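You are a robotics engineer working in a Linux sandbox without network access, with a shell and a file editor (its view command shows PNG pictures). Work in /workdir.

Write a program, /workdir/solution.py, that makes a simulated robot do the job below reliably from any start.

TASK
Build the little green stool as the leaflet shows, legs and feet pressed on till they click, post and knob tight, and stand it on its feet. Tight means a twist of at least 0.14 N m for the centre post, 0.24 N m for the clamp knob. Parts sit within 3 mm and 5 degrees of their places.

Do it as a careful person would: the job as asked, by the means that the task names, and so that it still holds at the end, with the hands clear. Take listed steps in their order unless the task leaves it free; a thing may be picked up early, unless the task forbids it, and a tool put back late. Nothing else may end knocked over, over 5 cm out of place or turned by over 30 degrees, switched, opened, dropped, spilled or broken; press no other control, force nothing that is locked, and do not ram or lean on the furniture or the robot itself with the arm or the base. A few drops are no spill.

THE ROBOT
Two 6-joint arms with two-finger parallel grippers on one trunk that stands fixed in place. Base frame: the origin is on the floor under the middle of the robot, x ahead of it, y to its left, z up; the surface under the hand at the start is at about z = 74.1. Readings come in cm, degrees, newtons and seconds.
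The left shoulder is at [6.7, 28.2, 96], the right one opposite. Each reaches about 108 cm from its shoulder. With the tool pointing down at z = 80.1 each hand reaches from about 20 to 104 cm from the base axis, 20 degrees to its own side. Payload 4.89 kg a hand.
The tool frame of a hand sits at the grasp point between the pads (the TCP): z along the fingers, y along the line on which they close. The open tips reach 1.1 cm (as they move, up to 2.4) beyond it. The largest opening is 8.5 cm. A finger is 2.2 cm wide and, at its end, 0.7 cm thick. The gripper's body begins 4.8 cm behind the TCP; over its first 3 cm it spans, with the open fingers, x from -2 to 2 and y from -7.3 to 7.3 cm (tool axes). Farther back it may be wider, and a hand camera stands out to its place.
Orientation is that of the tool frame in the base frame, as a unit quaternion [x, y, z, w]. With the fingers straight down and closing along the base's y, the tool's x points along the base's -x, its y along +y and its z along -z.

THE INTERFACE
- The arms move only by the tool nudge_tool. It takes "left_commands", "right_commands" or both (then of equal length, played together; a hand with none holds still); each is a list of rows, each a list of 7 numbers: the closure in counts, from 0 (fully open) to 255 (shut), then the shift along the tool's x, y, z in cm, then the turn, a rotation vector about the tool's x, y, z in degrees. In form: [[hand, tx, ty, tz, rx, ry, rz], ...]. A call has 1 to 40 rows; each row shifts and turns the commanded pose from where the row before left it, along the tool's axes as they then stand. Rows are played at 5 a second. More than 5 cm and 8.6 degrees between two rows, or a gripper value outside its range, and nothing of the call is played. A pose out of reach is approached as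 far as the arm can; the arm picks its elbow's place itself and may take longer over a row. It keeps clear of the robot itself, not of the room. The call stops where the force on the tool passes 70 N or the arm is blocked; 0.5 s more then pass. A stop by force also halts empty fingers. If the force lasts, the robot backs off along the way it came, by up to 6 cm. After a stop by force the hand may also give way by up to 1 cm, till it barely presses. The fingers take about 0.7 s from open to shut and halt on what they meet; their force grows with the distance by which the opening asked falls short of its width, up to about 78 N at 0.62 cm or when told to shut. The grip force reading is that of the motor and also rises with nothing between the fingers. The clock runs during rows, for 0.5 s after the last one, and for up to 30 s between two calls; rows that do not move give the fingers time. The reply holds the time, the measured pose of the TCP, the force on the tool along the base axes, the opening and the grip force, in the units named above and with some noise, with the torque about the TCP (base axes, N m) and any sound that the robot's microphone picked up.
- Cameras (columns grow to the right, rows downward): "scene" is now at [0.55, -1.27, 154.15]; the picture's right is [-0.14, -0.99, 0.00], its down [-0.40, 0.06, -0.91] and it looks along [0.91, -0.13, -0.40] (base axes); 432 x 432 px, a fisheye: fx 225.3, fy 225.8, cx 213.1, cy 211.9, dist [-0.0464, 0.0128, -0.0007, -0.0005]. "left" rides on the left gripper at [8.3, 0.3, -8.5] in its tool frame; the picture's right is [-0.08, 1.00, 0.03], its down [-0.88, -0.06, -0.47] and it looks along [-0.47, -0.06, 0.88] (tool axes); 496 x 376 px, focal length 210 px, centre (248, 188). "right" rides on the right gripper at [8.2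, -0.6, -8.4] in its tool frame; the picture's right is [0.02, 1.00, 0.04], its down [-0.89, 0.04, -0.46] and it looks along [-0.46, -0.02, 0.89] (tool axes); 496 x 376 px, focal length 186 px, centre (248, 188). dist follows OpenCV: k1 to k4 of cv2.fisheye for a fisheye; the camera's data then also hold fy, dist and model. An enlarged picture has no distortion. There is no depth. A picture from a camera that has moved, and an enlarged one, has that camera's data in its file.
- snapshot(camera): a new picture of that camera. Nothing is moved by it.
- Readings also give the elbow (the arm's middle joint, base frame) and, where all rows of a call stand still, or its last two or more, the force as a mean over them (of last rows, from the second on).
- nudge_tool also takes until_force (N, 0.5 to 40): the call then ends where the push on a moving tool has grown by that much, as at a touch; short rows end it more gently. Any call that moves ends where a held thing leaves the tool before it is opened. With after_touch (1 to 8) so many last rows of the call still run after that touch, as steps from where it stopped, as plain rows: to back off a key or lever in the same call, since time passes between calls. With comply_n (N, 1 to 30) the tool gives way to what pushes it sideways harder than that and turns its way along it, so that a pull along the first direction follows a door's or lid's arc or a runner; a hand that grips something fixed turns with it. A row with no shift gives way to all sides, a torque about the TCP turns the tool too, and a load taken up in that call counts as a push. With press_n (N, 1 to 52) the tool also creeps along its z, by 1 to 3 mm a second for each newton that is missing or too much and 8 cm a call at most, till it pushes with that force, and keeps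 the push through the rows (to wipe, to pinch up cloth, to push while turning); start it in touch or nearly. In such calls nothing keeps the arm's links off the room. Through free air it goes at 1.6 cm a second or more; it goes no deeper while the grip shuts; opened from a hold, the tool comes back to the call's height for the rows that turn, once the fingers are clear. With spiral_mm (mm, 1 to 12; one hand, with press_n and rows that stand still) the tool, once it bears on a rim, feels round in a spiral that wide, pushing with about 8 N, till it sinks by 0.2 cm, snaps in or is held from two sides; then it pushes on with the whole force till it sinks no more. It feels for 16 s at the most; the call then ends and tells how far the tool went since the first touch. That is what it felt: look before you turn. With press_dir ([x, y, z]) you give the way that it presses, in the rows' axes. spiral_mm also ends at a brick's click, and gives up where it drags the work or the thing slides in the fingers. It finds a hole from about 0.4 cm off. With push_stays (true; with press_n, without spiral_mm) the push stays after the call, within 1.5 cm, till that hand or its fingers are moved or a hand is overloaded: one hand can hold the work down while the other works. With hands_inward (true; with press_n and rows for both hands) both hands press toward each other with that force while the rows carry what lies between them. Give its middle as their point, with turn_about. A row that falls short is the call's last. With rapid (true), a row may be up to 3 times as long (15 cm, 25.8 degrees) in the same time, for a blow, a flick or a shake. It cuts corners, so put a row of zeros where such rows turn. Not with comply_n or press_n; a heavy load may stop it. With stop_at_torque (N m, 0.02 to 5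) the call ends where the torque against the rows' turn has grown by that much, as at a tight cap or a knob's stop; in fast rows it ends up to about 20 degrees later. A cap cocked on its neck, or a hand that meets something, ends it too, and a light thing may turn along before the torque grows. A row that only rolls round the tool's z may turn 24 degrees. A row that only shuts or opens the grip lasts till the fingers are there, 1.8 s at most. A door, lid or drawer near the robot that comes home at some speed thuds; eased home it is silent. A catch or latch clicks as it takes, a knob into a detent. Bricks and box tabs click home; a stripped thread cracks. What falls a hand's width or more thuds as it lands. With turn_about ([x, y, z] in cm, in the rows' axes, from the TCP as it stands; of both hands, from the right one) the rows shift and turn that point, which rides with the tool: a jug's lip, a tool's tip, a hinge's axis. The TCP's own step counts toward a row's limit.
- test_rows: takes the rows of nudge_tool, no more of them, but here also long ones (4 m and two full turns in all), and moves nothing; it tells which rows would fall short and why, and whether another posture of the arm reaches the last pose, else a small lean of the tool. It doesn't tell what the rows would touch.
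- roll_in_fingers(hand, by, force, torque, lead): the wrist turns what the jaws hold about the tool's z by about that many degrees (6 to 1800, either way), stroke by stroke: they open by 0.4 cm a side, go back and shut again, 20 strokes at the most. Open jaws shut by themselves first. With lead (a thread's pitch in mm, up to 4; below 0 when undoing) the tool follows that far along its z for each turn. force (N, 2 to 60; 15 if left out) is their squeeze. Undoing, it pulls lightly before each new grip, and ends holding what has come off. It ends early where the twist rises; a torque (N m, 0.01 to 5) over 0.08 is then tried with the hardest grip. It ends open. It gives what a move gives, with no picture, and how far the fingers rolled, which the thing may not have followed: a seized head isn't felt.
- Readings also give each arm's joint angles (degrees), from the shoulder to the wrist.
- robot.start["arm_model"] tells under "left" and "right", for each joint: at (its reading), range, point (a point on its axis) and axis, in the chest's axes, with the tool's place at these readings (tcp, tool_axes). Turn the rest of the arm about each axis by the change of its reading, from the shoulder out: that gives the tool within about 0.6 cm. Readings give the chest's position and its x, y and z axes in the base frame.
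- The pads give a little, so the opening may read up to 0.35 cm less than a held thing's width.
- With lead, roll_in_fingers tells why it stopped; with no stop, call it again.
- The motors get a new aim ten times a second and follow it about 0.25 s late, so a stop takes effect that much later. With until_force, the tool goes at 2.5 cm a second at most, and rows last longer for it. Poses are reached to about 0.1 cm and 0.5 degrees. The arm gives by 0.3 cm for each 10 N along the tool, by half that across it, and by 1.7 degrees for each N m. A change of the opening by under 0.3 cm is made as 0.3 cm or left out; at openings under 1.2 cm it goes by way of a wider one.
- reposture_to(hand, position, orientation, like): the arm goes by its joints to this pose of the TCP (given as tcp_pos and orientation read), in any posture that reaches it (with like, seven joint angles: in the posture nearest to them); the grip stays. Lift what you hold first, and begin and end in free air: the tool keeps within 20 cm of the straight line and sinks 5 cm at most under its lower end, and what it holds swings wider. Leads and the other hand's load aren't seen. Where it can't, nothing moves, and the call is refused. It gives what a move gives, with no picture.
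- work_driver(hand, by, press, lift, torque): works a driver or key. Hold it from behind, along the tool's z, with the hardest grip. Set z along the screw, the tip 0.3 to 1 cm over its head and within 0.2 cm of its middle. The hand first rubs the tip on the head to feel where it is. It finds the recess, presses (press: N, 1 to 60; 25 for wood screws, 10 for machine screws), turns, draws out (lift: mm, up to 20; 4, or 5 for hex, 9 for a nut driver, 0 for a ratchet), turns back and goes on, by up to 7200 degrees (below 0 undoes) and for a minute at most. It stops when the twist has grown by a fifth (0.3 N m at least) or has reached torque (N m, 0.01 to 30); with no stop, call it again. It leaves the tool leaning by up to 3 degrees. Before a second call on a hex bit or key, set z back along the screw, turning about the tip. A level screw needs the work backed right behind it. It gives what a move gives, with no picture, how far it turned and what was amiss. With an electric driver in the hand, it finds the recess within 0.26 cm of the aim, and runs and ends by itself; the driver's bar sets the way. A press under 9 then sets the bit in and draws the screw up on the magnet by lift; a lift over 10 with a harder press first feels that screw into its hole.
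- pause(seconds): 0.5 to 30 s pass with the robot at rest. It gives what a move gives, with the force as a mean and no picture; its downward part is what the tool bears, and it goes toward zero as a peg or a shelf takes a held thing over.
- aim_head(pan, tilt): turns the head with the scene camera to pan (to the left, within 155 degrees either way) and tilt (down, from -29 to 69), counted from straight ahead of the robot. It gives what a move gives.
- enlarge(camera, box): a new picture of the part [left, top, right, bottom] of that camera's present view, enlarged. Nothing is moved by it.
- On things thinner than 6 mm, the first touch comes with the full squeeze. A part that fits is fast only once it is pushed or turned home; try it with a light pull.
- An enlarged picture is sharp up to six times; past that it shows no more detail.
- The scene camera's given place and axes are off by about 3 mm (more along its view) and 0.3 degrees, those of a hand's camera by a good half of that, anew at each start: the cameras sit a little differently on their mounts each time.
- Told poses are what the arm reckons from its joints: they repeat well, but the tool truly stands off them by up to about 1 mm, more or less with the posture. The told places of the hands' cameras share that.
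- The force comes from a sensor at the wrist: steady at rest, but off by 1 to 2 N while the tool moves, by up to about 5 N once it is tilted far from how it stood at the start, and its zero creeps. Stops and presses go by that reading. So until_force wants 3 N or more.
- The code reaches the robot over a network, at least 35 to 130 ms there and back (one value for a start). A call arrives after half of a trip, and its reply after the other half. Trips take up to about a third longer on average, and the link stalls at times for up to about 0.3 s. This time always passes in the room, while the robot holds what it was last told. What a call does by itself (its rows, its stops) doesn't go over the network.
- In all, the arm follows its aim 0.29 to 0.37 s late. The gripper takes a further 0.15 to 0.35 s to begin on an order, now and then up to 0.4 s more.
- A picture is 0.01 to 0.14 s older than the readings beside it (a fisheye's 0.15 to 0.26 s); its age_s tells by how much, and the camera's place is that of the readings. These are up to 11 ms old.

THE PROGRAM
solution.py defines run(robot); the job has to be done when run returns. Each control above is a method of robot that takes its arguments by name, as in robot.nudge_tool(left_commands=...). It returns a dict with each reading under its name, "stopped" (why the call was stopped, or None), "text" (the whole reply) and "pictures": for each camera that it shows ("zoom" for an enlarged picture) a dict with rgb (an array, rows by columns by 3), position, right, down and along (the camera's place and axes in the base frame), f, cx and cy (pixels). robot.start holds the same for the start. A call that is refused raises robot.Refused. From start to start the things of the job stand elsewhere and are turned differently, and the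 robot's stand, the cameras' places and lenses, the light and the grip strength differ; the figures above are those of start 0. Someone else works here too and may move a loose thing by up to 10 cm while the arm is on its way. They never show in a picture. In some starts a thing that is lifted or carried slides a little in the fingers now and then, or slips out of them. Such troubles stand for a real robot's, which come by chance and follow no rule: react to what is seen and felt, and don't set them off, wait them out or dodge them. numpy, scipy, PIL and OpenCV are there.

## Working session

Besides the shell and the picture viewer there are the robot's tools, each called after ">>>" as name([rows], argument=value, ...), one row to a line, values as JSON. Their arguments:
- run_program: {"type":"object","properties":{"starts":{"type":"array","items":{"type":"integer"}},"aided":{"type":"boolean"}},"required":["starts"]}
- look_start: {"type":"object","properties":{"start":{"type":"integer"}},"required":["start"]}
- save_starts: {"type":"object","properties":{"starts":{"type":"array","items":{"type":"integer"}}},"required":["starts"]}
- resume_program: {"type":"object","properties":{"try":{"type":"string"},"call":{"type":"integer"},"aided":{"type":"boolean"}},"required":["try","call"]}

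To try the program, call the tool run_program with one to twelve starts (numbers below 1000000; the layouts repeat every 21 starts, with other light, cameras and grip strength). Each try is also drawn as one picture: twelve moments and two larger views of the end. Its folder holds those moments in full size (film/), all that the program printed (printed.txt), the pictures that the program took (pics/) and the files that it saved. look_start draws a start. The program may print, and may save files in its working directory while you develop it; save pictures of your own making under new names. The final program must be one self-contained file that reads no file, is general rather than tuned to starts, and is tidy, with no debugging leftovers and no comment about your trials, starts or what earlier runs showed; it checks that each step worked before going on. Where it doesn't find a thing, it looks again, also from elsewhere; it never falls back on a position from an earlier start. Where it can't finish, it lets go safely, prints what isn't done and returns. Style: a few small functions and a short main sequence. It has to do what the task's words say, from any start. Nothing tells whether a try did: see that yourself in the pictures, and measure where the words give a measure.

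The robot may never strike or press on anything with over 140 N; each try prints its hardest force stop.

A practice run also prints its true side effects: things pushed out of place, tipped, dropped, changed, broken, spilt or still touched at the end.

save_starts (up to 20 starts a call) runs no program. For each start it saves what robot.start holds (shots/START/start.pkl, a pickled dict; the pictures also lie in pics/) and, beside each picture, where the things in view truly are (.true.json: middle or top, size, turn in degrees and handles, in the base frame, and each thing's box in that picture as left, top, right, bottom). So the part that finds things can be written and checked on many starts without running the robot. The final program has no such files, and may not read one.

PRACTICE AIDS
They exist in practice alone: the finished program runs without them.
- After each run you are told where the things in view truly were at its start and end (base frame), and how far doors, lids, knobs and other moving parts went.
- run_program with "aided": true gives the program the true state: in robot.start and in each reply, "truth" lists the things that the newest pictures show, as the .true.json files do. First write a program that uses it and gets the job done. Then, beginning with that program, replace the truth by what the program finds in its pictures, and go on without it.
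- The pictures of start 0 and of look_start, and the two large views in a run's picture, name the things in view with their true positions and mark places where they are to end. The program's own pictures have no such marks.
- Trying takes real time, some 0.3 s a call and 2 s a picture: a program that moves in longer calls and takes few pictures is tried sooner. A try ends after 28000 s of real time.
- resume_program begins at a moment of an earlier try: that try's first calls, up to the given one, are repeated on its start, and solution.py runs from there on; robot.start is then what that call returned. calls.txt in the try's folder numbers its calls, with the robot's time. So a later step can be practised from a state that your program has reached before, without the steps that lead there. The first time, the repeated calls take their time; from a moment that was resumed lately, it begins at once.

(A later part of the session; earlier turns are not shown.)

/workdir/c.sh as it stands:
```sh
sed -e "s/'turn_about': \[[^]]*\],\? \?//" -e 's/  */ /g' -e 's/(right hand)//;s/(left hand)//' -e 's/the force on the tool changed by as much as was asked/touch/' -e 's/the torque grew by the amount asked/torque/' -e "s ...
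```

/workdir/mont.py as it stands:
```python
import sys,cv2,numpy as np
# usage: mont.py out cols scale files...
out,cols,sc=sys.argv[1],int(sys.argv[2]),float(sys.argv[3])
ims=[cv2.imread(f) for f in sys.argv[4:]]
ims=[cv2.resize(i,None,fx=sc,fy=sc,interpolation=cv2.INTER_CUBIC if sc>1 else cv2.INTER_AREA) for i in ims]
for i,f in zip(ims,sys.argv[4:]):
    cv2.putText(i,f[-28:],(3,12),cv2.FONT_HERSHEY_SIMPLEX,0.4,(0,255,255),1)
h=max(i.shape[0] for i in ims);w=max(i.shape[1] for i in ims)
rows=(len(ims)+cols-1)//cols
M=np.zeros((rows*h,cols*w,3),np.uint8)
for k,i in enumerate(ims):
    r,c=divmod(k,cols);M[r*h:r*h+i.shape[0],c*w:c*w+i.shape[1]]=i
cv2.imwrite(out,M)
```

>>> run_program(starts=[217,219,220,221,222,223,225,226,227,228,229,230])

```text
start 217: the program ran to its end; ended at 1004 s after 571 calls; force stops 0; side effects: none; picture: runs/086_start217/film.png
truly, at the start (base frame, cm): stool seat middle [89.9, -11.7, 75.8], turned -147.0 degrees; cross brace middle [99.4, -50.8, 75.7], turned -118.0 degrees; centre post middle [64.0, 18.6, 76.0], turned -158.0 degrees; stool leg middle [65.4, 11.2, 76.0], turned 150.0 degrees; stool leg middle [91.1, 10.3, 75.5], turned -77.0 degrees; stool leg middle [93.5, 29.9, 75.5], turned -88.0 degrees; stool leg middle [87.3, 17.2, 81.7], turned 8.0 degrees; clamp knob middle [74.6, -52.7, 75.7], turned -67.0 degrees; rubber foot middle [79.7, -33.2, 75.9], turned 169.0 degrees; rubber foot middle [69.1, 7.4, 75.8], turned -18.0 degrees; rubber foot middle [78.0, -40.8, 75.9], turned -70.0 degrees; rubber foot middle [74.7, -46.5, 75.9], turned 102.0 degrees; stool leg insert middle [77.8, 18.4, 75.5], turned -69.0 degrees
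truly, at the end (base frame, cm): stool seat middle [84.0, -10.7, 87.3], turned -15.0 degrees; cross brace middle [84.0, -10.7, 80.1], turned 165.0 degrees; stool leg middle [93.4, -7.3, 81.6], turned -86.0 degrees; stool leg middle [77.7, -3.0, 81.6], turned 77.0 degrees; stool leg middle [90.4, -18.4, 81.6], turned -102.0 degrees; stool leg middle [74.7, -14.1, 81.6], turned 170.0 degrees; rubber foot middle [77.7, -3.0, 75.1], turned -85.0 degrees; rubber foot middle [74.7, -14.1, 75.1], turned -162.0 degrees; rubber foot middle [93.4, -7.3, 75.1], turned 4.0 degrees; rubber foot middle [90.4, -18.4, 75.1], turned -102.0 degrees
The stool is built and stands on its feet.

start 219: the program ran to its end; ended at 1096 s after 611 calls; force stops 0; side effects: none; picture: runs/086_start219/film.png
truly, at the start (base frame, cm): stool seat middle [81.9, -23.1, 76.2], turned -168.0 degrees; cross brace middle [83.4, -60.8, 76.3], turned -93.0 degrees; centre post middle [66.3, 17.0, 76.5], turned 40.0 degrees; stool leg middle [69.5, -3.3, 76.7], turned 167.0 degrees; stool leg middle [90.9, 0.0, 76.7], turned 130.0 degrees; stool leg middle [93.5, 10.2, 81.6], turned -3.0 degrees; stool leg middle [93.6, 17.6, 76.0], turned -57.0 degrees; clamp knob middle [65.0, -45.0, 76.1], turned -144.0 degrees; rubber foot middle [71.4, -39.1, 76.3], turned 93.0 degrees; rubber foot middle [60.1, -57.9, 76.3], turned -43.0 degrees; rubber foot middle [70.0, 7.3, 76.3], turned -24.0 degrees; rubber foot middle [57.8, -52.7, 76.0], turned 41.0 degrees; stool brace insert middle [74.6, -51.8, 75.1], turned -109.0 degrees; stool leg insert middle [76.9, 8.1, 76.0], turned -88.0 degrees
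truly, at the end (base frame, cm): stool seat middle [76.7, -19.7, 88.2], turned -98.0 degrees; cross brace middle [76.8, -19.7, 80.8], turned 82.0 degrees; stool leg middle [72.0, -10.6, 82.3], turned -65.0 degrees; stool leg middle [83.8, -12.2, 82.3], turned 115.0 degrees; stool leg middle [69.7, -27.3, 82.3], turned 128.0 degrees; clamp knob middle [76.7, -19.7, 79.3], turned 56.0 degrees; rubber foot middle [83.8, -12.2, 75.5], turned -72.0 degrees; rubber foot middle [69.7, -27.3, 75.5], turned -40.0 degrees; rubber foot middle [81.4, -28.9, 75.5], turned -121.0 degrees; rubber foot middle [72.0, -10.6, 75.5], turned -24.0 degrees
The stool is built and stands on its feet.

start 220: the program ran to its end; ended at 619 s after 222 calls; force stops 0; side effects: none; picture: runs/086_start220/film.png
truly, at the start (base frame, cm): stool seat middle [79.5, -22.9, 76.6], turned -165.0 degrees; cross brace middle [78.5, -57.7, 76.8], turned -121.0 degrees; centre post middle [74.3, 7.6, 77.0], turned -58.0 degrees; stool leg middle [74.0, 14.6, 82.6], turned -177.0 degrees; stool leg middle [93.9, -8.2, 76.3], turned -79.0 degrees; stool leg middle [88.4, 29.5, 76.3], turned 89.0 degrees; stool leg middle [97.6, 7.2, 76.3], turned 23.0 degrees; clamp knob middle [64.2, -2.1, 75.7], turned 28.0 degrees; rubber foot middle [66.8, -43.5, 76.7], turned 92.0 degrees; rubber foot middle [58.5, -61.9, 76.7], turned -55.0 degrees; rubber foot middle [59.2, -52.4, 76.7], turned 27.0 degrees; rubber foot middle [61.6, -41.1, 76.7], turned -45.0 degrees; stool brace insert middle [70.9, -55.1, 75.6], turned -107.0 degrees; stool leg insert middle [80.7, 6.9, 76.3], turned -88.0 degrees
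truly, at the end (base frame, cm): stool seat middle [79.5, -22.9, 76.6], turned -165.0 degrees; cross brace middle [78.5, -57.7, 76.8], turned -121.0 degrees; centre post middle [75.4, 1.6, 76.8], turned 6.0 degrees; stool leg middle [73.3, 14.6, 82.6], turned -179.0 degrees; stool leg middle [93.9, -8.2, 76.3], turned -79.0 degrees; stool leg middle [88.4, 29.5, 76.3], turned 89.0 degrees; stool leg middle [97.6, 7.2, 76.3], turned 23.0 degrees; clamp knob middle [64.2, -2.1, 75.7], turned 28.0 degrees; rubber foot middle [66.8, -43.5, 76.7], turned 92.0 degrees; rubber foot middle [58.5, -61.9, 76.7], turned -55.0 degrees; rubber foot middle [59.2, -52.4, 76.7], turned 27.0 degrees; rubber foot middle [61.6, -41.1, 76.7], turned -45.0 degrees
Mishap: the left hand missed the post.
Mishap: the fingers met something beside the post.
Mishap: the fingers met something beside the post.
Mishap: the fingers met something beside the post.
Mishap: the fingers met something beside the post.
Mishap: the fingers met something beside the post.
Mishap: the fingers met something beside the post.
Mishap: the fingers met something beside the post.
Mishap: the fingers met something beside the post.
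Not done: fit a post, tighten the post, fit a leg, fit a leg, fit a leg, fit a leg, fit a brace, fit a knob, tighten the knob, fit a foot, fit a foot, fit a foot, fit a foot, stand the stool on its feet.

start 221: the program ran to its end; ended at 1014 s after 588 calls; force stops 1, the hardest at 106 N; side effects: none; picture: runs/086_start221/film.png
truly, at the start (base frame, cm): stool seat middle [81.4, -0.5, 76.3], turned -80.0 degrees; cross brace middle [88.2, -38.2, 76.4], turned 160.0 degrees; centre post middle [69.5, 28.7, 76.6], turned 121.0 degrees; stool leg middle [69.8, 22.3, 76.8], turned -10.0 degrees; stool leg middle [70.5, 12.7, 76.0], turned -88.0 degrees; stool leg middle [101.3, 31.8, 76.0], turned -176.0 degrees; stool leg middle [107.6, 21.0, 76.0], turned -30.0 degrees; clamp knob middle [67.8, 37.4, 76.2], turned -25.0 degrees; rubber foot middle [65.7, -24.1, 76.3], turned 77.0 degrees; rubber foot middle [68.9, -42.7, 76.3], turned -175.0 degrees; rubber foot middle [68.0, -35.7, 76.3], turned -119.0 degrees; rubber foot middle [72.0, -24.9, 76.3], turned 125.0 degrees; stool leg insert middle [79.6, 29.2, 76.0], turned -85.0 degrees; stool brace insert middle [78.4, -30.2, 75.1], turned -78.0 degrees
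truly, at the end (base frame, cm): stool seat middle [79.8, 0.4, 88.7], turned 10.0 degrees; cross brace middle [79.8, 0.4, 81.0], turned 10.0 degrees; stool leg middle [87.3, 8.0, 82.6], turned -66.0 degrees; stool leg middle [72.3, -7.3, 82.6], turned 178.0 degrees; stool leg middle [70.1, 4.9, 82.6], turned -113.0 degrees; rubber foot middle [72.3, -7.3, 75.6], turned -79.0 degrees; rubber foot middle [87.3, 8.0, 75.6], turned 46.0 degrees; rubber foot middle [70.1, 4.9, 75.6], turned 85.0 degrees
The stool is built and stands on its feet.

start 222: the program ran to its end; ended at 1133 s after 621 calls; force stops 0; side effects: none; picture: runs/086_start222/film.png
truly, at the start (base frame, cm): stool seat middle [87.6, -3.9, 75.5], turned -4.0 degrees; cross brace middle [88.2, -34.6, 75.7], turned 139.0 degrees; centre post middle [87.1, 48.4, 75.0], turned 49.0 degrees; stool leg middle [74.4, 35.6, 75.9], turned 3.0 degrees; stool leg middle [75.5, 22.9, 75.9], turned -31.0 degrees; stool leg middle [102.8, 25.3, 75.4], turned 72.0 degrees; stool leg middle [101.3, 17.7, 80.6], turned -154.0 degrees; clamp knob middle [84.1, 14.1, 74.6], turned -98.0 degrees; rubber foot middle [74.6, -27.1, 75.6], turned 69.0 degrees; rubber foot middle [68.9, -42.0, 75.6], turned 82.0 degrees; rubber foot middle [64.6, -25.5, 75.6], turned 85.0 degrees; rubber foot middle [68.9, -37.4, 75.6], turned -169.0 degrees; stool leg insert middle [84.0, 27.4, 75.2], turned -106.0 degrees; stool brace insert middle [79.0, -31.8, 74.4], turned -84.0 degrees
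truly, at the end (base frame, cm): stool seat middle [81.8, -2.1, 86.9], turned 1.0 degrees; cross brace middle [81.8, -2.2, 79.8], turned -179.0 degrees; stool leg middle [89.9, 3.7, 81.3], turned -8.0 degrees; stool leg middle [73.6, 3.5, 81.3], turned 21.0 degrees; stool leg middle [73.8, -8.0, 81.3], turned 167.0 degrees; stool leg middle [90.0, -7.8, 81.3], turned 74.0 degrees; rubber foot middle [90.0, -7.8, 74.8], turned -56.0 degrees; rubber foot middle [73.6, 3.5, 74.8], turned -55.0 degrees; rubber foot middle [89.9, 3.7, 74.8], turned 8.0 degrees; rubber foot middle [73.8, -8.0, 74.8], turned -22.0 degrees
The stool is built and stands on its feet.

start 223: the program ran to its end; ended at 1077 s after 608 calls; force stops 0; side effects: none; picture: runs/086_start223/film.png
truly, at the start (base frame, cm): stool seat middle [87.5, -1.7, 75.1], turned -80.0 degrees; cross brace middle [94.7, -43.3, 75.2], turned 121.0 degrees; centre post middle [64.2, 30.6, 75.4], turned -19.0 degrees; stool leg middle [67.9, 37.0, 75.6], turned 178.0 degrees; stool leg middle [85.8, 12.9, 74.8], turned -88.0 degrees; stool leg middle [96.6, 24.7, 74.8], turned 100.0 degrees; stool leg middle [85.9, 22.1, 81.3], turned -61.0 degrees; clamp knob middle [69.4, 21.3, 75.0], turned 135.0 degrees; rubber foot middle [69.1, -26.4, 75.2], turned 145.0 degrees; rubber foot middle [77.4, -41.9, 75.2], turned 120.0 degrees; rubber foot middle [80.1, -29.5, 75.2], turned -5.0 degrees; rubber foot middle [71.9, -36.3, 75.2], turned -171.0 degrees; stool leg insert middle [76.9, 26.5, 74.8], turned -87.0 degrees; stool brace insert middle [85.6, -33.9, 74.0], turned -74.0 degrees
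truly, at the end (base frame, cm): stool seat middle [83.0, -1.5, 87.2], turned -26.0 degrees; cross brace middle [83.0, -1.5, 79.7], turned -26.0 degrees; stool leg middle [88.0, -10.7, 81.3], turned -109.0 degrees; stool leg middle [93.4, 0.1, 81.3], turned -6.0 degrees; stool leg middle [78.0, 7.7, 81.3], turned 55.0 degrees; stool leg middle [72.7, -3.2, 81.3], turned -145.0 degrees; rubber foot middle [88.0, -10.7, 74.4], turned -160.0 degrees; rubber foot middle [78.0, 7.7, 74.4], turned -65.0 degrees; rubber foot middle [72.7, -3.2, 74.4], turned -131.0 degrees; rubber foot middle [93.4, 0.1, 74.4], turned 60.0 degrees
The stool is built and stands on its feet.

start 225: the simulator could not run this start; take another

start 226: the program ran to its end; ended at 1086 s after 606 calls; force stops 0; side effects: none; picture: runs/086_start226/film.png
truly, at the start (base frame, cm): stool seat middle [83.5, -4.9, 75.1], turned 86.0 degrees; cross brace middle [84.2, -43.9, 75.2], turned 172.0 degrees; centre post middle [77.6, 20.0, 75.3], turned 48.0 degrees; stool leg middle [74.4, 22.7, 75.6], turned 54.0 degrees; stool leg middle [76.3, 31.0, 75.6], turned 24.0 degrees; stool leg middle [100.4, 34.9, 74.8], turned -4.0 degrees; stool leg middle [101.3, 24.0, 74.8], turned -96.0 degrees; clamp knob middle [68.2, 23.8, 74.2], turned -22.0 degrees; rubber foot middle [67.3, -29.2, 75.2], turned 12.0 degrees; rubber foot middle [67.7, -47.1, 75.2], turned 93.0 degrees; rubber foot middle [69.4, -36.0, 75.2], turned 65.0 degrees; rubber foot middle [66.7, -39.7, 75.2], turned -133.0 degrees; stool leg insert middle [83.0, 22.5, 74.8], turned -95.0 degrees; stool brace insert middle [77.2, -38.8, 74.0], turned -96.0 degrees
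truly, at the end (base frame, cm): stool seat middle [80.8, -9.1, 86.8], turned -5.0 degrees; cross brace middle [80.8, -9.1, 79.5], turned 175.0 degrees; stool leg middle [73.1, -2.6, 81.0], turned 73.0 degrees; stool leg middle [89.5, -4.0, 81.0], turned -103.0 degrees; stool leg middle [72.1, -14.2, 81.0], turned 100.0 degrees; stool leg middle [88.5, -15.6, 81.0], turned -78.0 degrees; rubber foot middle [73.1, -2.6, 74.4], turned 163.0 degrees; rubber foot middle [72.1, -14.2, 74.4], turned 176.0 degrees; rubber foot middle [88.5, -15.6, 74.4], turned -70.0 degrees; rubber foot middle [89.5, -4.0, 74.4], turned 28.0 degrees
The stool is built and stands on its feet.

start 227: the program ran to its end; ended at 1113 s after 609 calls; force stops 0; side effects: none; picture: runs/086_start227/film.png
truly, at the start (base frame, cm): stool seat middle [81.4, -22.6, 76.6], turned 6.0 degrees; cross brace middle [88.7, -65.0, 76.7], turned -155.0 degrees; centre post middle [72.4, 18.6, 76.9], turned 103.0 degrees; stool leg middle [80.4, 13.5, 77.1], turned -9.0 degrees; stool leg middle [75.3, -4.2, 76.9], turned -57.0 degrees; stool leg middle [101.8, 16.8, 76.3], turned 56.0 degrees; stool leg middle [102.8, 5.0, 76.3], turned 20.0 degrees; clamp knob middle [76.1, 7.1, 76.5], turned -60.0 degrees; rubber foot middle [69.3, -42.6, 75.9], turned -106.0 degrees; rubber foot middle [67.8, -59.2, 76.7], turned -88.0 degrees; rubber foot middle [77.0, -49.0, 76.7], turned 171.0 degrees; rubber foot middle [74.0, -53.5, 76.7], turned 127.0 degrees; stool leg insert middle [83.5, 6.1, 76.3], turned -101.0 degrees
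truly, at the end (base frame, cm): stool seat middle [81.0, -26.1, 88.7], turned 1.0 degrees; cross brace middle [81.0, -26.2, 81.2], turned -179.0 degrees; stool leg middle [89.4, -19.9, 82.8], turned 27.0 degrees; stool leg middle [72.6, -32.4, 82.8], turned 29.0 degrees; stool leg middle [72.3, -20.3, 82.8], turned 107.0 degrees; rubber foot middle [72.3, -20.3, 75.9], turned -154.0 degrees; rubber foot middle [89.4, -19.9, 75.9], turned 54.0 degrees; rubber foot middle [72.6, -32.4, 75.9], turned -10.0 degrees
The stool is built and stands on its feet.

start 228: the program ran to its end; ended at 1216 s after 685 calls; force stops 0; side effects: none; picture: runs/086_start228/film.png
truly, at the start (base frame, cm): stool seat middle [88.4, -10.0, 76.6], turned -180.0 degrees; cross brace middle [88.2, -39.7, 76.3], turned -166.0 degrees; centre post middle [79.6, 33.6, 76.0], turned 156.0 degrees; stool leg middle [92.9, 32.9, 76.2], turned 89.0 degrees; stool leg middle [74.0, 23.9, 77.1], turned 146.0 degrees; stool leg middle [102.6, 30.9, 76.3], turned -100.0 degrees; stool leg middle [105.4, 16.7, 76.3], turned 55.0 degrees; clamp knob middle [73.0, 14.3, 76.4], turned -94.0 degrees; rubber foot middle [68.0, -26.8, 76.6], turned -160.0 degrees; rubber foot middle [66.7, -47.8, 76.6], turned 147.0 degrees; rubber foot middle [70.6, -33.9, 76.6], turned 94.0 degrees; rubber foot middle [65.5, -38.9, 76.6], turned 149.0 degrees; stool leg insert middle [85.9, 19.8, 76.3], turned -91.0 degrees; stool brace insert middle [77.7, -38.4, 75.4], turned -95.0 degrees
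truly, at the end (base frame, cm): stool seat middle [84.9, -7.7, 88.8], turned -3.0 degrees; cross brace middle [84.9, -7.7, 81.2], turned -3.0 degrees; stool leg middle [76.0, -13.3, 82.8], turned 38.0 degrees; stool leg middle [93.2, -14.2, 82.8], turned -82.0 degrees; stool leg middle [93.9, -2.1, 82.8], turned -61.0 degrees; stool leg middle [76.7, -1.1, 82.8], turned -82.0 degrees; clamp knob middle [84.9, -7.7, 79.7], turned 163.0 degrees; rubber foot middle [76.7, -1.1, 75.8], turned -23.0 degrees; rubber foot middle [93.9, -2.1, 75.8], turned 125.0 degrees; rubber foot middle [76.0, -13.3, 75.8], turned 164.0 degrees; rubber foot middle [93.2, -14.2, 75.8], turned -156.0 degrees
Mishap: the left hand missed the leg.
Mishap: there is no way to take a leg.
Mishap: the brace slipped out of the right hand.
Mishap: the brace slipped out of the right hand.
The stool is built and stands on its feet.

start 229: the program ran to its end; ended at 1130 s after 629 calls; force stops 0; side effects: none; picture: runs/086_start229/film.png
truly, at the start (base frame, cm): stool seat middle [87.8, -5.3, 75.9], turned -109.0 degrees; cross brace middle [87.0, -34.5, 75.8], turned -20.0 degrees; centre post middle [75.4, 22.9, 76.1], turned -52.0 degrees; stool leg middle [85.9, 30.2, 82.2], turned 153.0 degrees; stool leg middle [84.0, 35.8, 76.4], turned -177.0 degrees; stool leg middle [105.8, 25.2, 75.6], turned -106.0 degrees; stool leg middle [102.7, 32.6, 81.4], turned -146.0 degrees; clamp knob middle [89.1, 14.6, 75.7], turned 178.0 degrees; rubber foot middle [73.3, -24.9, 75.9], turned 84.0 degrees; rubber foot middle [67.1, -41.1, 75.9], turned 74.0 degrees; rubber foot middle [72.0, -30.1, 75.9], turned 117.0 degrees; rubber foot middle [70.2, -34.9, 75.9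], turned 66.0 degrees; stool brace insert middle [80.5, -36.2, 74.7], turned -104.0 degrees
truly, at the end (base frame, cm): stool seat middle [86.0, -5.6, 88.2], turned -32.0 degrees; cross brace middle [86.0, -5.6, 80.5], turned 148.0 degrees; stool leg middle [82.0, 4.2, 82.1], turned -21.0 degrees; stool leg middle [90.0, -15.4, 82.1], turned -134.0 degrees; stool leg middle [75.4, -6.1, 82.1], turned -127.0 degrees; stool leg middle [96.6, -5.1, 82.1], turned 114.0 degrees; rubber foot middle [75.4, -6.1, 75.1], turned 65.0 degrees; rubber foot middle [90.0, -15.4, 75.1], turned -106.0 degrees; rubber foot middle [82.0, 4.2, 75.1], turned -85.0 degrees; rubber foot middle [96.6, -5.1, 75.1], turned 162.0 degrees
The stool is built and stands on its feet.

start 230: the program ran to its end; ended at 1477 s after 811 calls; force stops 0; side effects: none; picture: runs/086_start230/film.png
truly, at the start (base frame, cm): stool seat middle [84.0, 0.8, 75.6], turned 13.0 degrees; cross brace middle [92.2, -37.6, 75.4], turned -98.0 degrees; centre post middle [65.1, 30.3, 75.9], turned 57.0 degrees; stool leg middle [66.4, 24.6, 81.7], turned -148.0 degrees; stool leg middle [63.5, 36.3, 75.3], turned -156.0 degrees; stool leg middle [92.6, 35.2, 75.3], turned -92.0 degrees; stool leg middle [92.2, 22.2, 75.3], turned -123.0 degrees; clamp knob middle [67.0, -26.4, 75.5], turned -11.0 degrees; rubber foot middle [62.1, 16.4, 75.6], turned -161.0 degrees; rubber foot middle [66.9, -42.1, 75.6], turned 173.0 degrees; rubber foot middle [73.4, -45.8, 75.6], turned -26.0 degrees; rubber foot middle [71.2, -37.8, 75.6], turned 102.0 degrees; stool leg insert middle [73.2, 25.7, 75.3], turned -74.0 degrees; stool brace insert middle [79.0, -36.0, 74.4], turned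 -79.0 degrees
truly, at the end (base frame, cm): stool seat middle [78.9, -3.4, 87.6], turned 157.0 degrees; cross brace middle [78.9, -3.4, 80.1], turned -23.0 degrees; stool leg middle [68.7, -5.6, 81.7], turned -42.0 degrees; stool leg middle [84.4, -12.2, 81.7], turned -90.0 degrees; stool leg middle [89.1, -1.2, 81.7], turned -125.0 degrees; stool leg middle [73.4, 5.5, 81.7], turned 67.0 degrees; rubber foot middle [68.7, -5.6, 74.8], turned -35.0 degrees; rubber foot middle [73.4, 5.5, 74.8], turned 155.0 degrees; rubber foot middle [89.1, -1.2, 74.8], turned -67.0 degrees; rubber foot middle [84.4, -12.2, 74.8], turned -111.0 degrees
Mishap: the leg slipped out of the left hand.
Mishap: the foot slipped out of the right hand.
Mishap: the foot did not go on.
Mishap: the right hand did not get to its place.
Mishap: the right hand did not get to its place.
Mishap: the seat slipped out of the left hand.
The stool is built and stands on its feet.
```

```bash
cd /workdir && cat runs/086_start220/log.txt | sh c.sh 200 | head -70; ls runs/086_start220 | head -50
```

```text
 #1 t1 {pan: 0, tilt: 42}
 #5 t4 L10 [48.01, 32.97, 120.02] F[0.4, -0.5, 0.3] Mz-0.04 op8.53/0 q7=-6 R10 [47.96, -33.05, 119.99] F[0.3, -0.1, 0.0] Mz0.0 op8.53/0 q7=-6
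 #8 t8 L14 [81.55, 17.17, 108.0] F[-0.5, -0.6, 0.8] Mz-0.08 op8.53/0 q7=-73 R14 [82.02, -30.99, 107.98] F[-2.2, 1.7, 0.2] Mz0.1 op8.53/0 q7=-84
 #11 t12 R14 [48.02, -33.09, 119.98] F[0.4, 0.2, -0.2] Mz-0.02 op8.53/0 q7=-6
 #12 t16 L17 [66.68, -20.69, 96.09] F[0.2, -0.1, 0.1] Mz-0.02 op8.53/0 q7=107
 #14 t18 L10 [72.65, -14.54, 96.23] F[0.7, -0.3, 0.0] Mz-0.03 op8.53/0 q7=-39
 #16 t22 L17 [47.94, 33.04, 119.98] F[0.3, -0.2, 0.3] Mz-0.02 op8.53/0 q7=-6
 #17 t26 R15 [81.48, -17.47, 96.31] F[-0.1, 0.8, 0.1] Mz-0.01 op8.53/0 q7=118
 #19 t29 R10 [73.33, -23.0, 102.3] F[0.3, 0.4, 0.2] Mz-0.01 op8.53/0 q7=5
 #21 t32 R10 [81.41, -28.72, 96.21] F[-0.1, 0.1, -0.1] Mz0.0 op8.53/0 q7=-110
 #23 t36 R15 [48.07, -32.89, 120.09] F[0.1, 0.7, -0.3] Mz0.0 op8.53/0 q7=-6
 #26 t39 L14 [73.85, 4.87, 108.1] F[0.5, 0.1, 0.3] Mz-0.02 op8.53/0 q7=-62 R14 [82.03, -47.0, 108.07] F[-2.3, 2.2, 0.0] Mz0.11 op8.53/0 q7=-97
SURVEY table 75.00 scale 0.974 
 seat [ 79.55 -22.89 76.78] ax[0. 0. 1.] q0.76 
 brace [ 78.59 -57.72 77.21] ax[ 0.01 -0.01 1. ] q0.58 
 leg [88.57 29.85 76.58] ax[ 1. -0.03 0.02] q0.78 
 leg [94.28 -8.11 76.54] ax[0.98 0.21 0.01] q0.78 
 leg [97.63 7.29 76.46] ax[ 0.41 -0.91 -0. ] q0.67 
 leg [74.19 14.75 82.46] ax[-0.01 -0.01 1. ] q0.57 
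 post [75.03 6.76 76.84] ax[-0.58 0.81 0.07] q0.47 
 knob [64.19 -2.02 76.06] ax[0.04 0.03 1. ] q0.78 
 foot [ 59.23 -52.48 76.9 ] ax[ 0.05 -0. 1. ] q0.60 
 foot [ 58.52 -61.95 76.87] ax[ 0.03 -0. 1. ] q0.55 
 foot [ 66.77 -43.53 76.92] ax[ 0.06 -0.05 1. ] q0.48 
 foot [ 61.35 -41.01 76.78] ax[-0.09 0.06 0.99] q0.26
 #29 t49 L14 [48.05, 33.08, 120.01] F[0.3, -0.4, 0.5] Mz0.01 op8.53/0 q7=-6
 #30 t53 R15 [70.03, -19.5, 83.21] F[-0.2, 0.0, 0.3] Mz0.0 op2.99/0 q7=8
 #31 t56 {until_force: 5} R19 [70.0, -19.48, 80.72] F[0.0, 0.5, 1.4] Mz0.01 op2.99/0 q7=8 stopped in row 16 : touch
 #32 t58 R6 [70.1, -19.49, 89.81] F[0.0, 0.6, -0.3] Mz0.0 op2.99/0 q7=8
SEAT seat [ 79.55 -22.87 76.77] ax[0. 0. 1.] q0.69 free q0.82 tilt2.1
 #35 t62 R12 [47.98, -33.01, 119.95] F[-0.5, 0.8, -0.2] Mz0.0 op2.99/0 q7=-6
 #38 t65 L14 [73.87, 4.92, 107.96] F[0.3, -0.7, 0.9] Mz-0.04 op8.53/0 q7=-62 R14 [82.01, -46.78, 108.05] F[-2.0, 2.1, -0.1] Mz0.09 op8.53/0 q7=-97
SURVEY table 74.85 scale 0.975 
 seat [ 79.56 -22.9 76.64] ax[0. 0. 1.] q0.77 
 brace [ 78.58 -57.79 77.06] ax[ 0.01 -0.01 1. ] q0.57 
 leg [74.08 14.77 82.45] ax[-0.01 -0.01 1. ] q0.92 
 leg [88.66 29.96 76.42] ax[ 1. -0.03 0.02] q0.79 
 leg [94.34 -8.1 76.4 ] ax[0.98 0.21 0.01] q0.78 
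 leg [97.66 7.31 76.32] ax[ 0.41 -0.91 -0.01] q0.66 
 post [74.99 6.85 76.71] ax[-0.54 0.84 0. ] q0.47 
 knob [64.19 -1.99 75.91] ax[0.04 0.03 1. ] q0.79 
 foot [ 59.18 -52.52 76.79] ax[ 0.05 -0.01 1. ] q0.60 
 foot [ 58.47 -62. 76.76] ax[0.02 0. 1. ] q0.55 
 foot [ 66.77 -43.57 76.76] ax[ 0.08 -0.04 1. ] q0.50 
 foot [ 61.33 -41.06 76.64] ax[-0.08 0.07 0.99] q0.26
== mount post real 97
== pick real 97
GRASP left post [74.53 6.55 77.94] [-0. 0. -1.] w4.3 held [ 3.22 -0. 1.24]
 #41 t78 R14 [48.08, -32.9, 119.95] F[0.2, 0.5, -0.2] Mz-0.01 op8.53/0 q7=-6
 #42 t82 L16 [69.53, 3.35, 93.56] F[1.0, -0.1, 0.3] Mz-0.02 op6.53/0 q7=143
 #44 t84 L8 [74.58, 6.54, 85.43] F[0.3, 0.1, 0.7] Mz0.0 op6.53/0 q7=140
SEEN post [74.74 6.6 76.83] ax[-0.53 0.85 -0.04] q0.80 q2 0.75 
GRASP left post [74.26 6.35 78.07] [ 0.02 -0.03 -1. ] w4.3 held [ 3.22 -0. 1.24]
 #46 t88 L2 [74.07, 6.55, 85.65] F[0.6, -0.8, 0.0] Mz-0.02 op4.32/0 q7=140
 #47 t89 L3 [74.19, 6.45, 81.71] F[0.7, 0.0, 0.5] Mz-0.02 op4.32/0 q7=139
 #48 t92 {until_force: 5} L10 [74.25, 6.34, 78.12] F[0.3, -0.6, 0.0] Mz-0.02 op4.32/0 q7=140
 #49 t94 L1 [74.25, 6.34, 78.12] F[0.0, -0.9, 0.5] Mz-0.02 op2.86/0 q7=140
 #50 t95 L1 [74.25, 6.34, 78.12] F[0.3, -0.7, 0.4] Mz-0.02 op2.52/0 q7=140
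 #51 t96 L1 [74.25, 6.34, 78.12] F[0.1, -0.5, 0.3] Mz-0.02 op0.0/34 q7=140
PRINT Mishap: the left hand missed the post.
== free_hands real 129
 #52 t98 L1 [74.25, 6.34, 78.12] F[0.4, -0.8, 0.2] Mz-0.02 op1.8/0 q7=140
 #53 t99 L3 [74.1, 6.46, 84.14] F[0.5, -0.1, 0.2] Mz-0.02 op1.8/0 q7=140
 #54 t104 L20 [48.33, 33.13, 120.09] F[0.9, -0.7, -0.2] Mz-0.03 op1.8/0 q7=-6
 #57 t107 L13 [69.95, 11.06, 111.87] F[0.5, 0.0, 1.0] Mz-0.03 op8.53/0 q7=-66 R13 [70.02, -56.88, 111.95] F[-2.3, 2.1, -0.4] Mz0.09 op8.53/0 q7=-108
SURVEY table 74.85 scale 0.975 
 seat [ 79.5 -22.94 76.64] ax[0. 0. 1.] q0.79 
 brace [ 78.56 -57.76 77.08] ax[ 0.01 -0.01 1. ] q0.55 
 leg [74.02 14.76 82.46] ax[-0. -0. 1.] q0.86 
 leg [93.93 -8.07 76.37] ax[0.98 0.2 0.01] q0.79 
calls.txt
film
film.png
log.txt
pics
printed.txt
solution.py
state0004.pkl
state0040.pkl
state0051.pkl
state0059.pkl
state0072.pkl
state0080.pkl
state0093.pkl
state0101.pkl
state0114.pkl
state0122.pkl
state0135.pkl
state0143.pkl
state0156.pkl
state0164.pkl
state0177.pkl
state0185.pkl
state0198.pkl
state0206.pkl
state0219.pkl
state0222.pkl
v0028_survey.jpg
v0034_seat.jpg
v0040_survey.jpg
v0045_seen.jpg
v0059_survey.jpg
v0064_seen.jpg
v0080_survey.jpg
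v0085_seen.jpg
v0101_survey.jpg
v0106_seen.jpg
v0122_survey.jpg
v0127_seen.jpg
v0143_survey.jpg
v0148_seen.jpg
v0164_survey.jpg
v0169_seen.jpg
v0185_survey.jpg
v0190_seen.jpg
v0206_survey.jpg
v0211_seen.jpg
```

View /workdir/runs/086_start220/film.png

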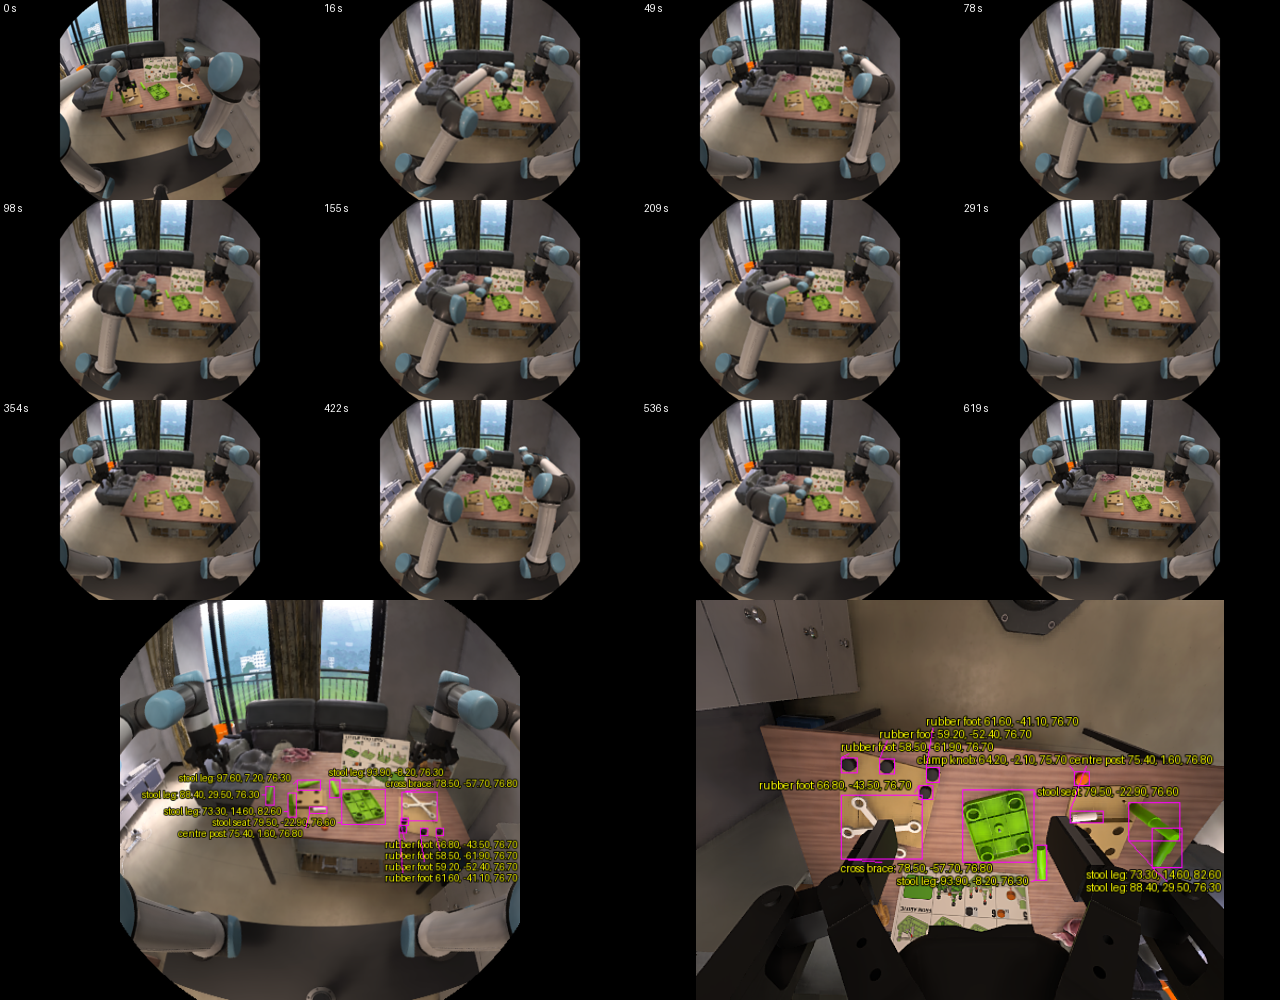

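```bash
cd /workdir && cat runs/086_start220/log.txt | sh c.sh 200 | grep -v '^ \(seat\|brace\|leg\|knob\|foot\)' | sed -n 44,100p; python mont.py /tmp/m.png 1 1 runs/086_start220/v0045_seen.jpg runs/086_start220/v0064_seen.jpg runs/086_start220/v0085_seen.jpg
```

```text
SURVEY table 74.85 scale 0.975 
 post [77.05 0.68 76.72] ax[-0.17 0.98 0.04] q0.43 
== mount post real 146
== pick real 146
GRASP left post [77.22 -1.8 78.37] [ 0.1 0.22 -0.97] w4.3 held [ 1.08 -0. 1.62]
 #60 t126 R13 [47.89, -33.01, 119.9] F[0.0, 0.3, -0.3] Mz-0.01 op8.53/0 q7=-6
 #61 t130 L16 [69.88, -5.72, 91.2] F[0.8, -0.1, 0.4] Mz0.01 op6.53/0 q7=130
 #63 t132 L7 [76.43, -3.4, 85.66] F[0.8, -1.2, 1.5] Mz0.02 op6.53/0 q7=127
SEEN post [76.81 0.36 76.86] ax[-0.14 0.99 -0.02] q0.95 q2 0.95 
GRASP left post [76.89 -2.03 78.65] [ 0.12 0.16 -0.98] w4.3 held [ 1.08 -0. 1.62]
 #65 t147 L2 [75.99, -3.19, 86.02] F[0.9, -0.8, 0.7] Mz-0.01 op4.32/0 q7=124
 #66 t148 L3 [76.47, -2.67, 82.26] F[0.9, -1.3, 0.6] Mz0.01 op4.32/0 q7=123
 #67 t151 {until_force: 5} L10 [76.77, -2.12, 79.59] F[0.1, -0.6, 1.4] Mz-0.01 op4.32/0 q7=123 stopped in row 10 : touch
 #68 t152 L4 [76.78, -2.1, 79.76] F[0.9, -0.1, 0.1] Mz-0.02 op4.32/0 q7=123
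 #69 t153 L1 [76.81, -2.13, 79.86] F[1.7, 0.0, 2.5] Mz-0.01 op2.86/0 q7=124
 #70 t155 L1 [76.79, -2.11, 79.73] F[0.3, -0.7, 0.4] Mz-0.01 op4.35/0 q7=123
 #71 t156 {until_force: 9} L4 [76.86, -2.11, 79.58] F[0.2, -1.0, 2.2] Mz-0.01 op4.35/0 q7=123 stopped in row 4 : touch
 #72 t158 L7 [76.0, -3.18, 85.92] F[0.5, -1.0, 0.6] Mz-0.02 op4.35/0 q7=124
PRINT Mishap: the fingers met something beside the post.
== free_hands real 221
 #73 t159 L1 [76.0, -3.17, 85.92] F[0.3, -1.3, 0.6] Mz-0.02 op6.15/0 q7=124
 #74 t161 L4 [75.27, -4.15, 91.82] F[0.1, -0.5, 0.7] Mz-0.03 op6.15/0 q7=125
 #75 t165 L17 [48.24, 33.04, 120.06] F[0.7, -0.6, -0.6] Mz-0.04 op6.15/0 q7=-6
 #78 t169 L14 [70.18, 3.31, 112.04] F[0.3, -0.6, 0.8] Mz-0.04 op8.53/0 q7=-60 R14 [86.99, -39.88, 111.99] F[-2.3, 2.2, 0.0] Mz0.11 op8.53/0 q7=-91
SURVEY table 74.85 scale 0.975 
 post [76.76 0.64 76.71] ax[-0.15 0.99 0.03] q0.48 
== mount post real 238
== pick real 238
GRASP left post [76.89 -1.83 78.37] [ 0.11 0.21 -0.97] w4.3 held [ 1.08 -0. 1.62]
 #81 t189 R14 [47.93, -33.05, 119.88] F[0.1, 0.5, 0.0] Mz0.0 op8.53/0 q7=-6
 #82 t193 L16 [69.49, -5.47, 91.17] F[0.5, -1.3, 0.6] Mz0.0 op6.53/0 q7=129
 #84 t195 L6 [76.05, -3.31, 85.65] F[0.7, -0.1, 0.8] Mz-0.02 op6.53/0 q7=125
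SEEN post [76.49 0.42 76.76] ax[-0.14 0.99 -0. ] q0.95 q2 0.95 
GRASP left post [76.58 -1.99 78.52] [ 0.12 0.17 -0.98] w4.3 held [ 1.08 -0. 1.62]
 #86 t209 L2 [75.67, -3.29, 85.91] F[0.5, -1.1, 0.4] Mz-0.01 op4.32/0 q7=124
 #87 t211 L3 [76.19, -2.55, 82.09] F[0.8, -0.6, 1.0] Mz-0.03 op4.32/0 q7=124
 #88 t213 {until_force: 5} L10 [76.41, -2.14, 79.55] F[0.1, -1.5, 1.9] Mz-0.02 op4.32/1 q7=124 stopped in row 10 : touch
 #89 t215 L4 [76.46, -2.12, 79.73] F[1.0, -1.0, 0.7] Mz-0.01 op4.32/0 q7=124
 #90 t216 L1 [76.48, -2.14, 79.82] F[1.5, -1.2, 3.1] Mz-0.01 op2.86/1 q7=124
 #91 t217 L1 [76.49, -2.14, 79.72] F[0.1, -1.2, 0.1] Mz-0.02 op4.35/0 q7=124
 #92 t219 {until_force: 9} L5 [76.48, -2.12, 79.57] F[-0.2, -1.1, 2.3] Mz-0.02 op4.35/0 q7=123 stopped in row 5 : touch
 #93 t221 L7 [75.74, -3.23, 85.77] F[0.3, -0.4, -0.3] Mz-0.04 op4.35/0 q7=124
PRINT Mishap: the fingers met something beside the post.
== free_hands real 309
 #94 t222 L1 [75.74, -3.24, 85.77] F[0.1, -0.5, -0.4] Mz-0.05 op6.15/0 q7=124
 #95 t224 L4 [75.03, -4.24, 91.63] F[0.3, -0.6, 0.9] Mz-0.03 op6.15/0 q7=125
 #96 t228 L17 [48.21, 32.98, 120.24] F[0.4, -0.8, 0.7] Mz-0.02 op6.15/0 q7=-6
 #99 t231 L14 [74.0, 5.0, 108.15] F[-0.2, -0.4, 0.6] Mz-0.07 op8.53/0 q7=-62 R14 [81.98, -47.0, 107.96] F[-1.8, 2.3, -0.3] Mz0.06 op8.53/0 q7=-97
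SURVEY table 74.85 scale 0.975 
 post [76.56 0.66 76.74] ax[-0.15 0.99 -0.01] q0.49 
== mount post real 325
== pick real 325
GRASP left post [76.67 -1.75 78.51] [ 0.12 0.17 -0.98] w4.3 held [ 1.08 -0. 1.62]
 #102 t252 R14 [48.0, -32.93, 120.12] F[-0.2, 0.8, -0.1] Mz0.0 op8.53/0 q7=-6
 #103 t256 L15 [69.11, -4.86, 91.38] F[0.8, -0.9, 0.0] Mz-0.02 op6.53/0 q7=128
 #105 t258 L6 [75.83, -2.99, 85.89] F[0.7, -1.1, 0.2] Mz0.0 op6.53/0 q7=124
SEEN post [76.36 0.41 76.74] ax[-0.13 0.99 -0. ] q0.94 q2 0.94 
```

View /tmp/m.png

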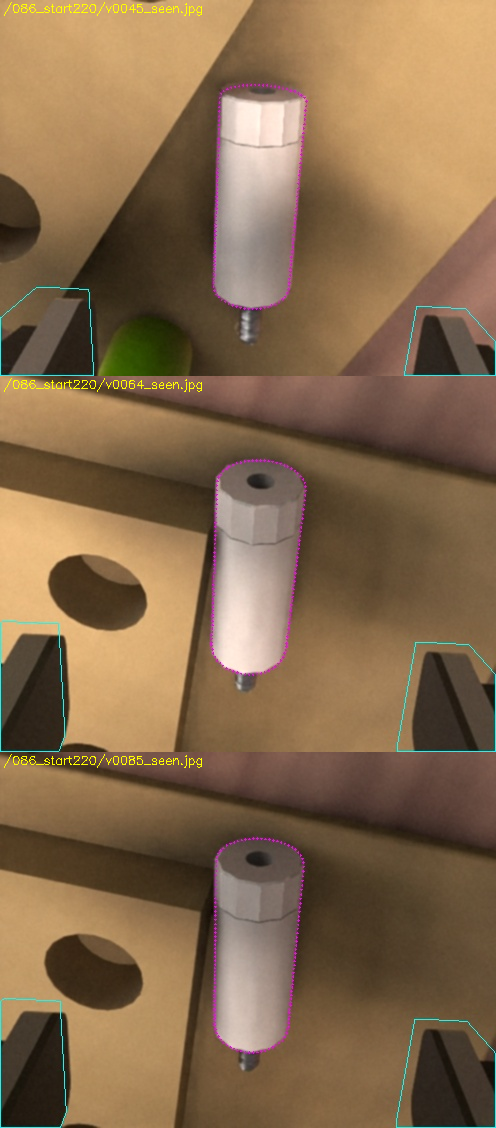

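```bash
cd /workdir && sed -n 1,150p src/80_steps.py
```

```text
# ---------------------------------------------------------------- handling

def pinch(arm, width):
    """Closes lightly on something soft, by degrees, till the grip is steady."""
    forces = [0.0]
    for squeeze in (-0.2, 0.3, 0.3) + (0.62,) * 8:
        if min(forces[-2:]) < 7.5 or np.ptp(forces[-2:]) > 3:
            arm.grip(width - squeeze)
            forces.append(0.0 if arm.rig.state['stopped'] else arm.reading('gripper_force'))


def close_on(arm, part):
    """Shuts the fingers without a jolt, and checks that they have the part. Returns it as it is held.

    A rubber foot is only pinched. A post or leg that lay askew between the pads may stay so.
    """
    skew = abs(part.axis @ arm.pose[:3, 1])
    width = (LENGTH if part.kind in CAPS and skew > 0.8 else WIDTH)[part.kind] * part.scale
    if part.kind == 'foot':
        pinch(arm, width)
    else:
        for opening in (width + 0.3, width, 0):
            arm.grip(opening)
        if arm.rig.state['stopped']:  # The fingers have rebounded.
            arm.grip()
    excess = arm.reading('opening') - width
    if arm.empty or not -0.45 * width < excess < 0.27 + 4 * skew * (part.kind in RODS):
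        raise Failed(f'the {arm.name} hand missed the {part.kind}')
    return gripped(part, arm.pose, max(excess - 0.1, 0) / 2.8)


def reach_round(bench, arm, part, T):
    """Brings the open fingers down round a part, nudging it to their middle if they stop short.

    What still stops them is noted as a snag, and they go back the way they came.
    """
    arm.move(backed(T, 5.5 if part.upright and LENGTH[part.kind] > 5 else 3.7))
    if arm.feel(T, 5, 0.4) and 0.6 < apart(arm.pose, T) < 2.6:
        arm.rise(0.2)
        for width in (WIDTH[part.kind] + 0.3, arm.width):
            arm.grip(width)
        arm.feel(T, 9)
    if apart(arm.pose, T) > 0.8:
        tips = [(0, side * (arm.width / 2 + 0.35), tip_reach(arm.width)) for side in (-1, 1)]
        bench.snags += [Part('snag', pose(tip), 1.0) for tip in placed(arm.pose, tips)]
        arm.move(backed(T, 7.5), step=1.2)
        raise Failed(f'the fingers met something beside the {part.kind}')


def pick(bench, parts, places=()):
    """Lifts one of these parts off the table, and returns the arm that holds it."""
    part, arm, T, width = choose_grasp(bench.arms, parts, bench.things + bench.snags, places)
    if part is not bench.stray:
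        arm.width = max(width, 6.5)
        part = bench.inspect(arm, part, T)
        part, arm, T, width = choose_grasp(bench.arms, [part], bench.things + bench.snags, places)
    arm.width = width
    bench.go(arm, backed(T, 7.5))
    reach_round(bench, arm, part, T)
    arm.held = close_on(arm, part)
    bench.loose, bench.snags = [other for other in bench.loose if other is not part], []
    for at in bench.seat.vacant(part.kind) if places else ():
        if apart(part.pose, bench.seat.place(at)) < 1.5 and holds_fast(bench, arm):
            bench.seat.fitted += ((part.kind, at),)
            arm.release()
            raise Failed(f'the {part.kind} was taken for loose, but it is fast in its place')
    way_out = [moved(arm.pose, Z), backed(moved(arm.pose, Z), 9)] if part is bench.stray else [moved(arm.pose, 4 * Z)]
    arm.move(*map(arm.drawn_in, way_out), step=1.2)
    return arm


def set_down(bench, arm):
    """Lowers the load onto a free spot till the table bears it, lets go and draws back. Returns it as it lies."""
    T = choose_spot(arm, arm.held, arm.pose, bench.things)
    bench.go(arm, moved(T, 2.5 * Z))
    arm.feel(moved(T, -0.8 * Z), 4 + 3 * (arm.held.kind == 'seat'), 0.2)
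    part = arm.held.carried(arm.pose)
    if part.kind == 'seat':
        bench.seat = settled(part, bench.table)
    else:
        bench.loose.append(part)
    arm.release()
    arm.move(backed(arm.pose, 5))
    return part


def make_safe(bench):
    """Lays a leg on the table that would roll off the insert at the least jolt."""
    legs, bench.teetering = bench.teetering, []
    set_down(bench, pick(bench, legs))


def hemmed_in(part, seat):
    """Whether a part lies on the table so hard against the seat that no finger fits between them."""
    local = placed(inverse(seat.pose), np.vstack(part.bodies())) / seat.scale
    return -0.7 < (np.abs(local[:, :2]) - (11.5, 9)).max(1).min() < 1.2 and local[:, 2].min() < 1.2


def shift_seat(bench):
    """Moves the seat off an edge, away from a part that is due, or nearer if it can't be worked on from above."""
    def remoteness(seat):
        return max(np.hypot(*(seat.point(at) - bench.rig.right.base)[:2]) for at in seat.vacant('foot'))

    cramped = any(hemmed_in(part, bench.seat) for part in bench.find(bench.seat.due)) or angle(bench.seat.axis, Z) > 1
    if cramped or (remoteness(bench.seat) > 86 and bench.stray not in bench.loose):
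        try:
            seat, arm, T, _ = choose_grasp(bench.arms, [bench.seat], bench.things, ())
            goal = choose_spot(arm, gripped(seat, T), T, bench.others)
        except Failed:
            return
        if cramped or remoteness(seat) - remoteness(seat.carried(goal @ inverse(T))) > 2.5:
            set_down(bench, pick(bench, [bench.seat]))


def hand_over(bench, giver, places):
    """Passes the load to the other hand, which takes it from another side."""
    taker = giver.other

    def second_grasp():
        options = [(0.1 * rank + 3 * (not can_fit(taker, gripped(giver.held, T), places)), T)
                   for rank, T in enumerate(second_grasps(giver.held))]
        return cheapest(options, lambda T: 0, f'hand the {giver.held.kind} over')[0]

    T = choose_meeting(giver, second_grasp(), bench.seat, bench.others)
    bench.go(giver, moved(T, max(bench.lift(giver, T), bench.lift(taker, taker.unwound(T @ second_grasp()))) * Z))
    taker.width = WIDTH[giver.held.kind] + SLACK
    bench.travel({taker: backed(taker.unwound(giver.pose @ second_grasp()), 9)})
    bench.review_load(giver, [bench.eyes[taker]])
    T = taker.unwound(giver.pose @ second_grasp())
    taker.move(backed(T, 5.5))
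    if taker.feel(T, 8, 0.5):
        raise Failed('the hands did not meet as planned')
    taker.held = close_on(taker, giver.held.carried(giver.pose))
    giver.release()
    giver.move(backed(giver.pose, 6))
    return taker


def fetch(bench, kind):
    """Gets a part of this kind into a hand, held so that it can be fitted."""
    places = [bench.seat.place(at) for at in bench.seat.vacant(kind)]
    arm = next((arm for arm in bench.arms if arm.held), None) or pick(bench, bench.find(kind), places)
    for _ in range(6):
        bench.review_load(arm)
        if can_fit(arm, arm.held, places):
            return arm
        if second_grasps(arm.held):
            arm = hand_over(bench, arm, places)
```

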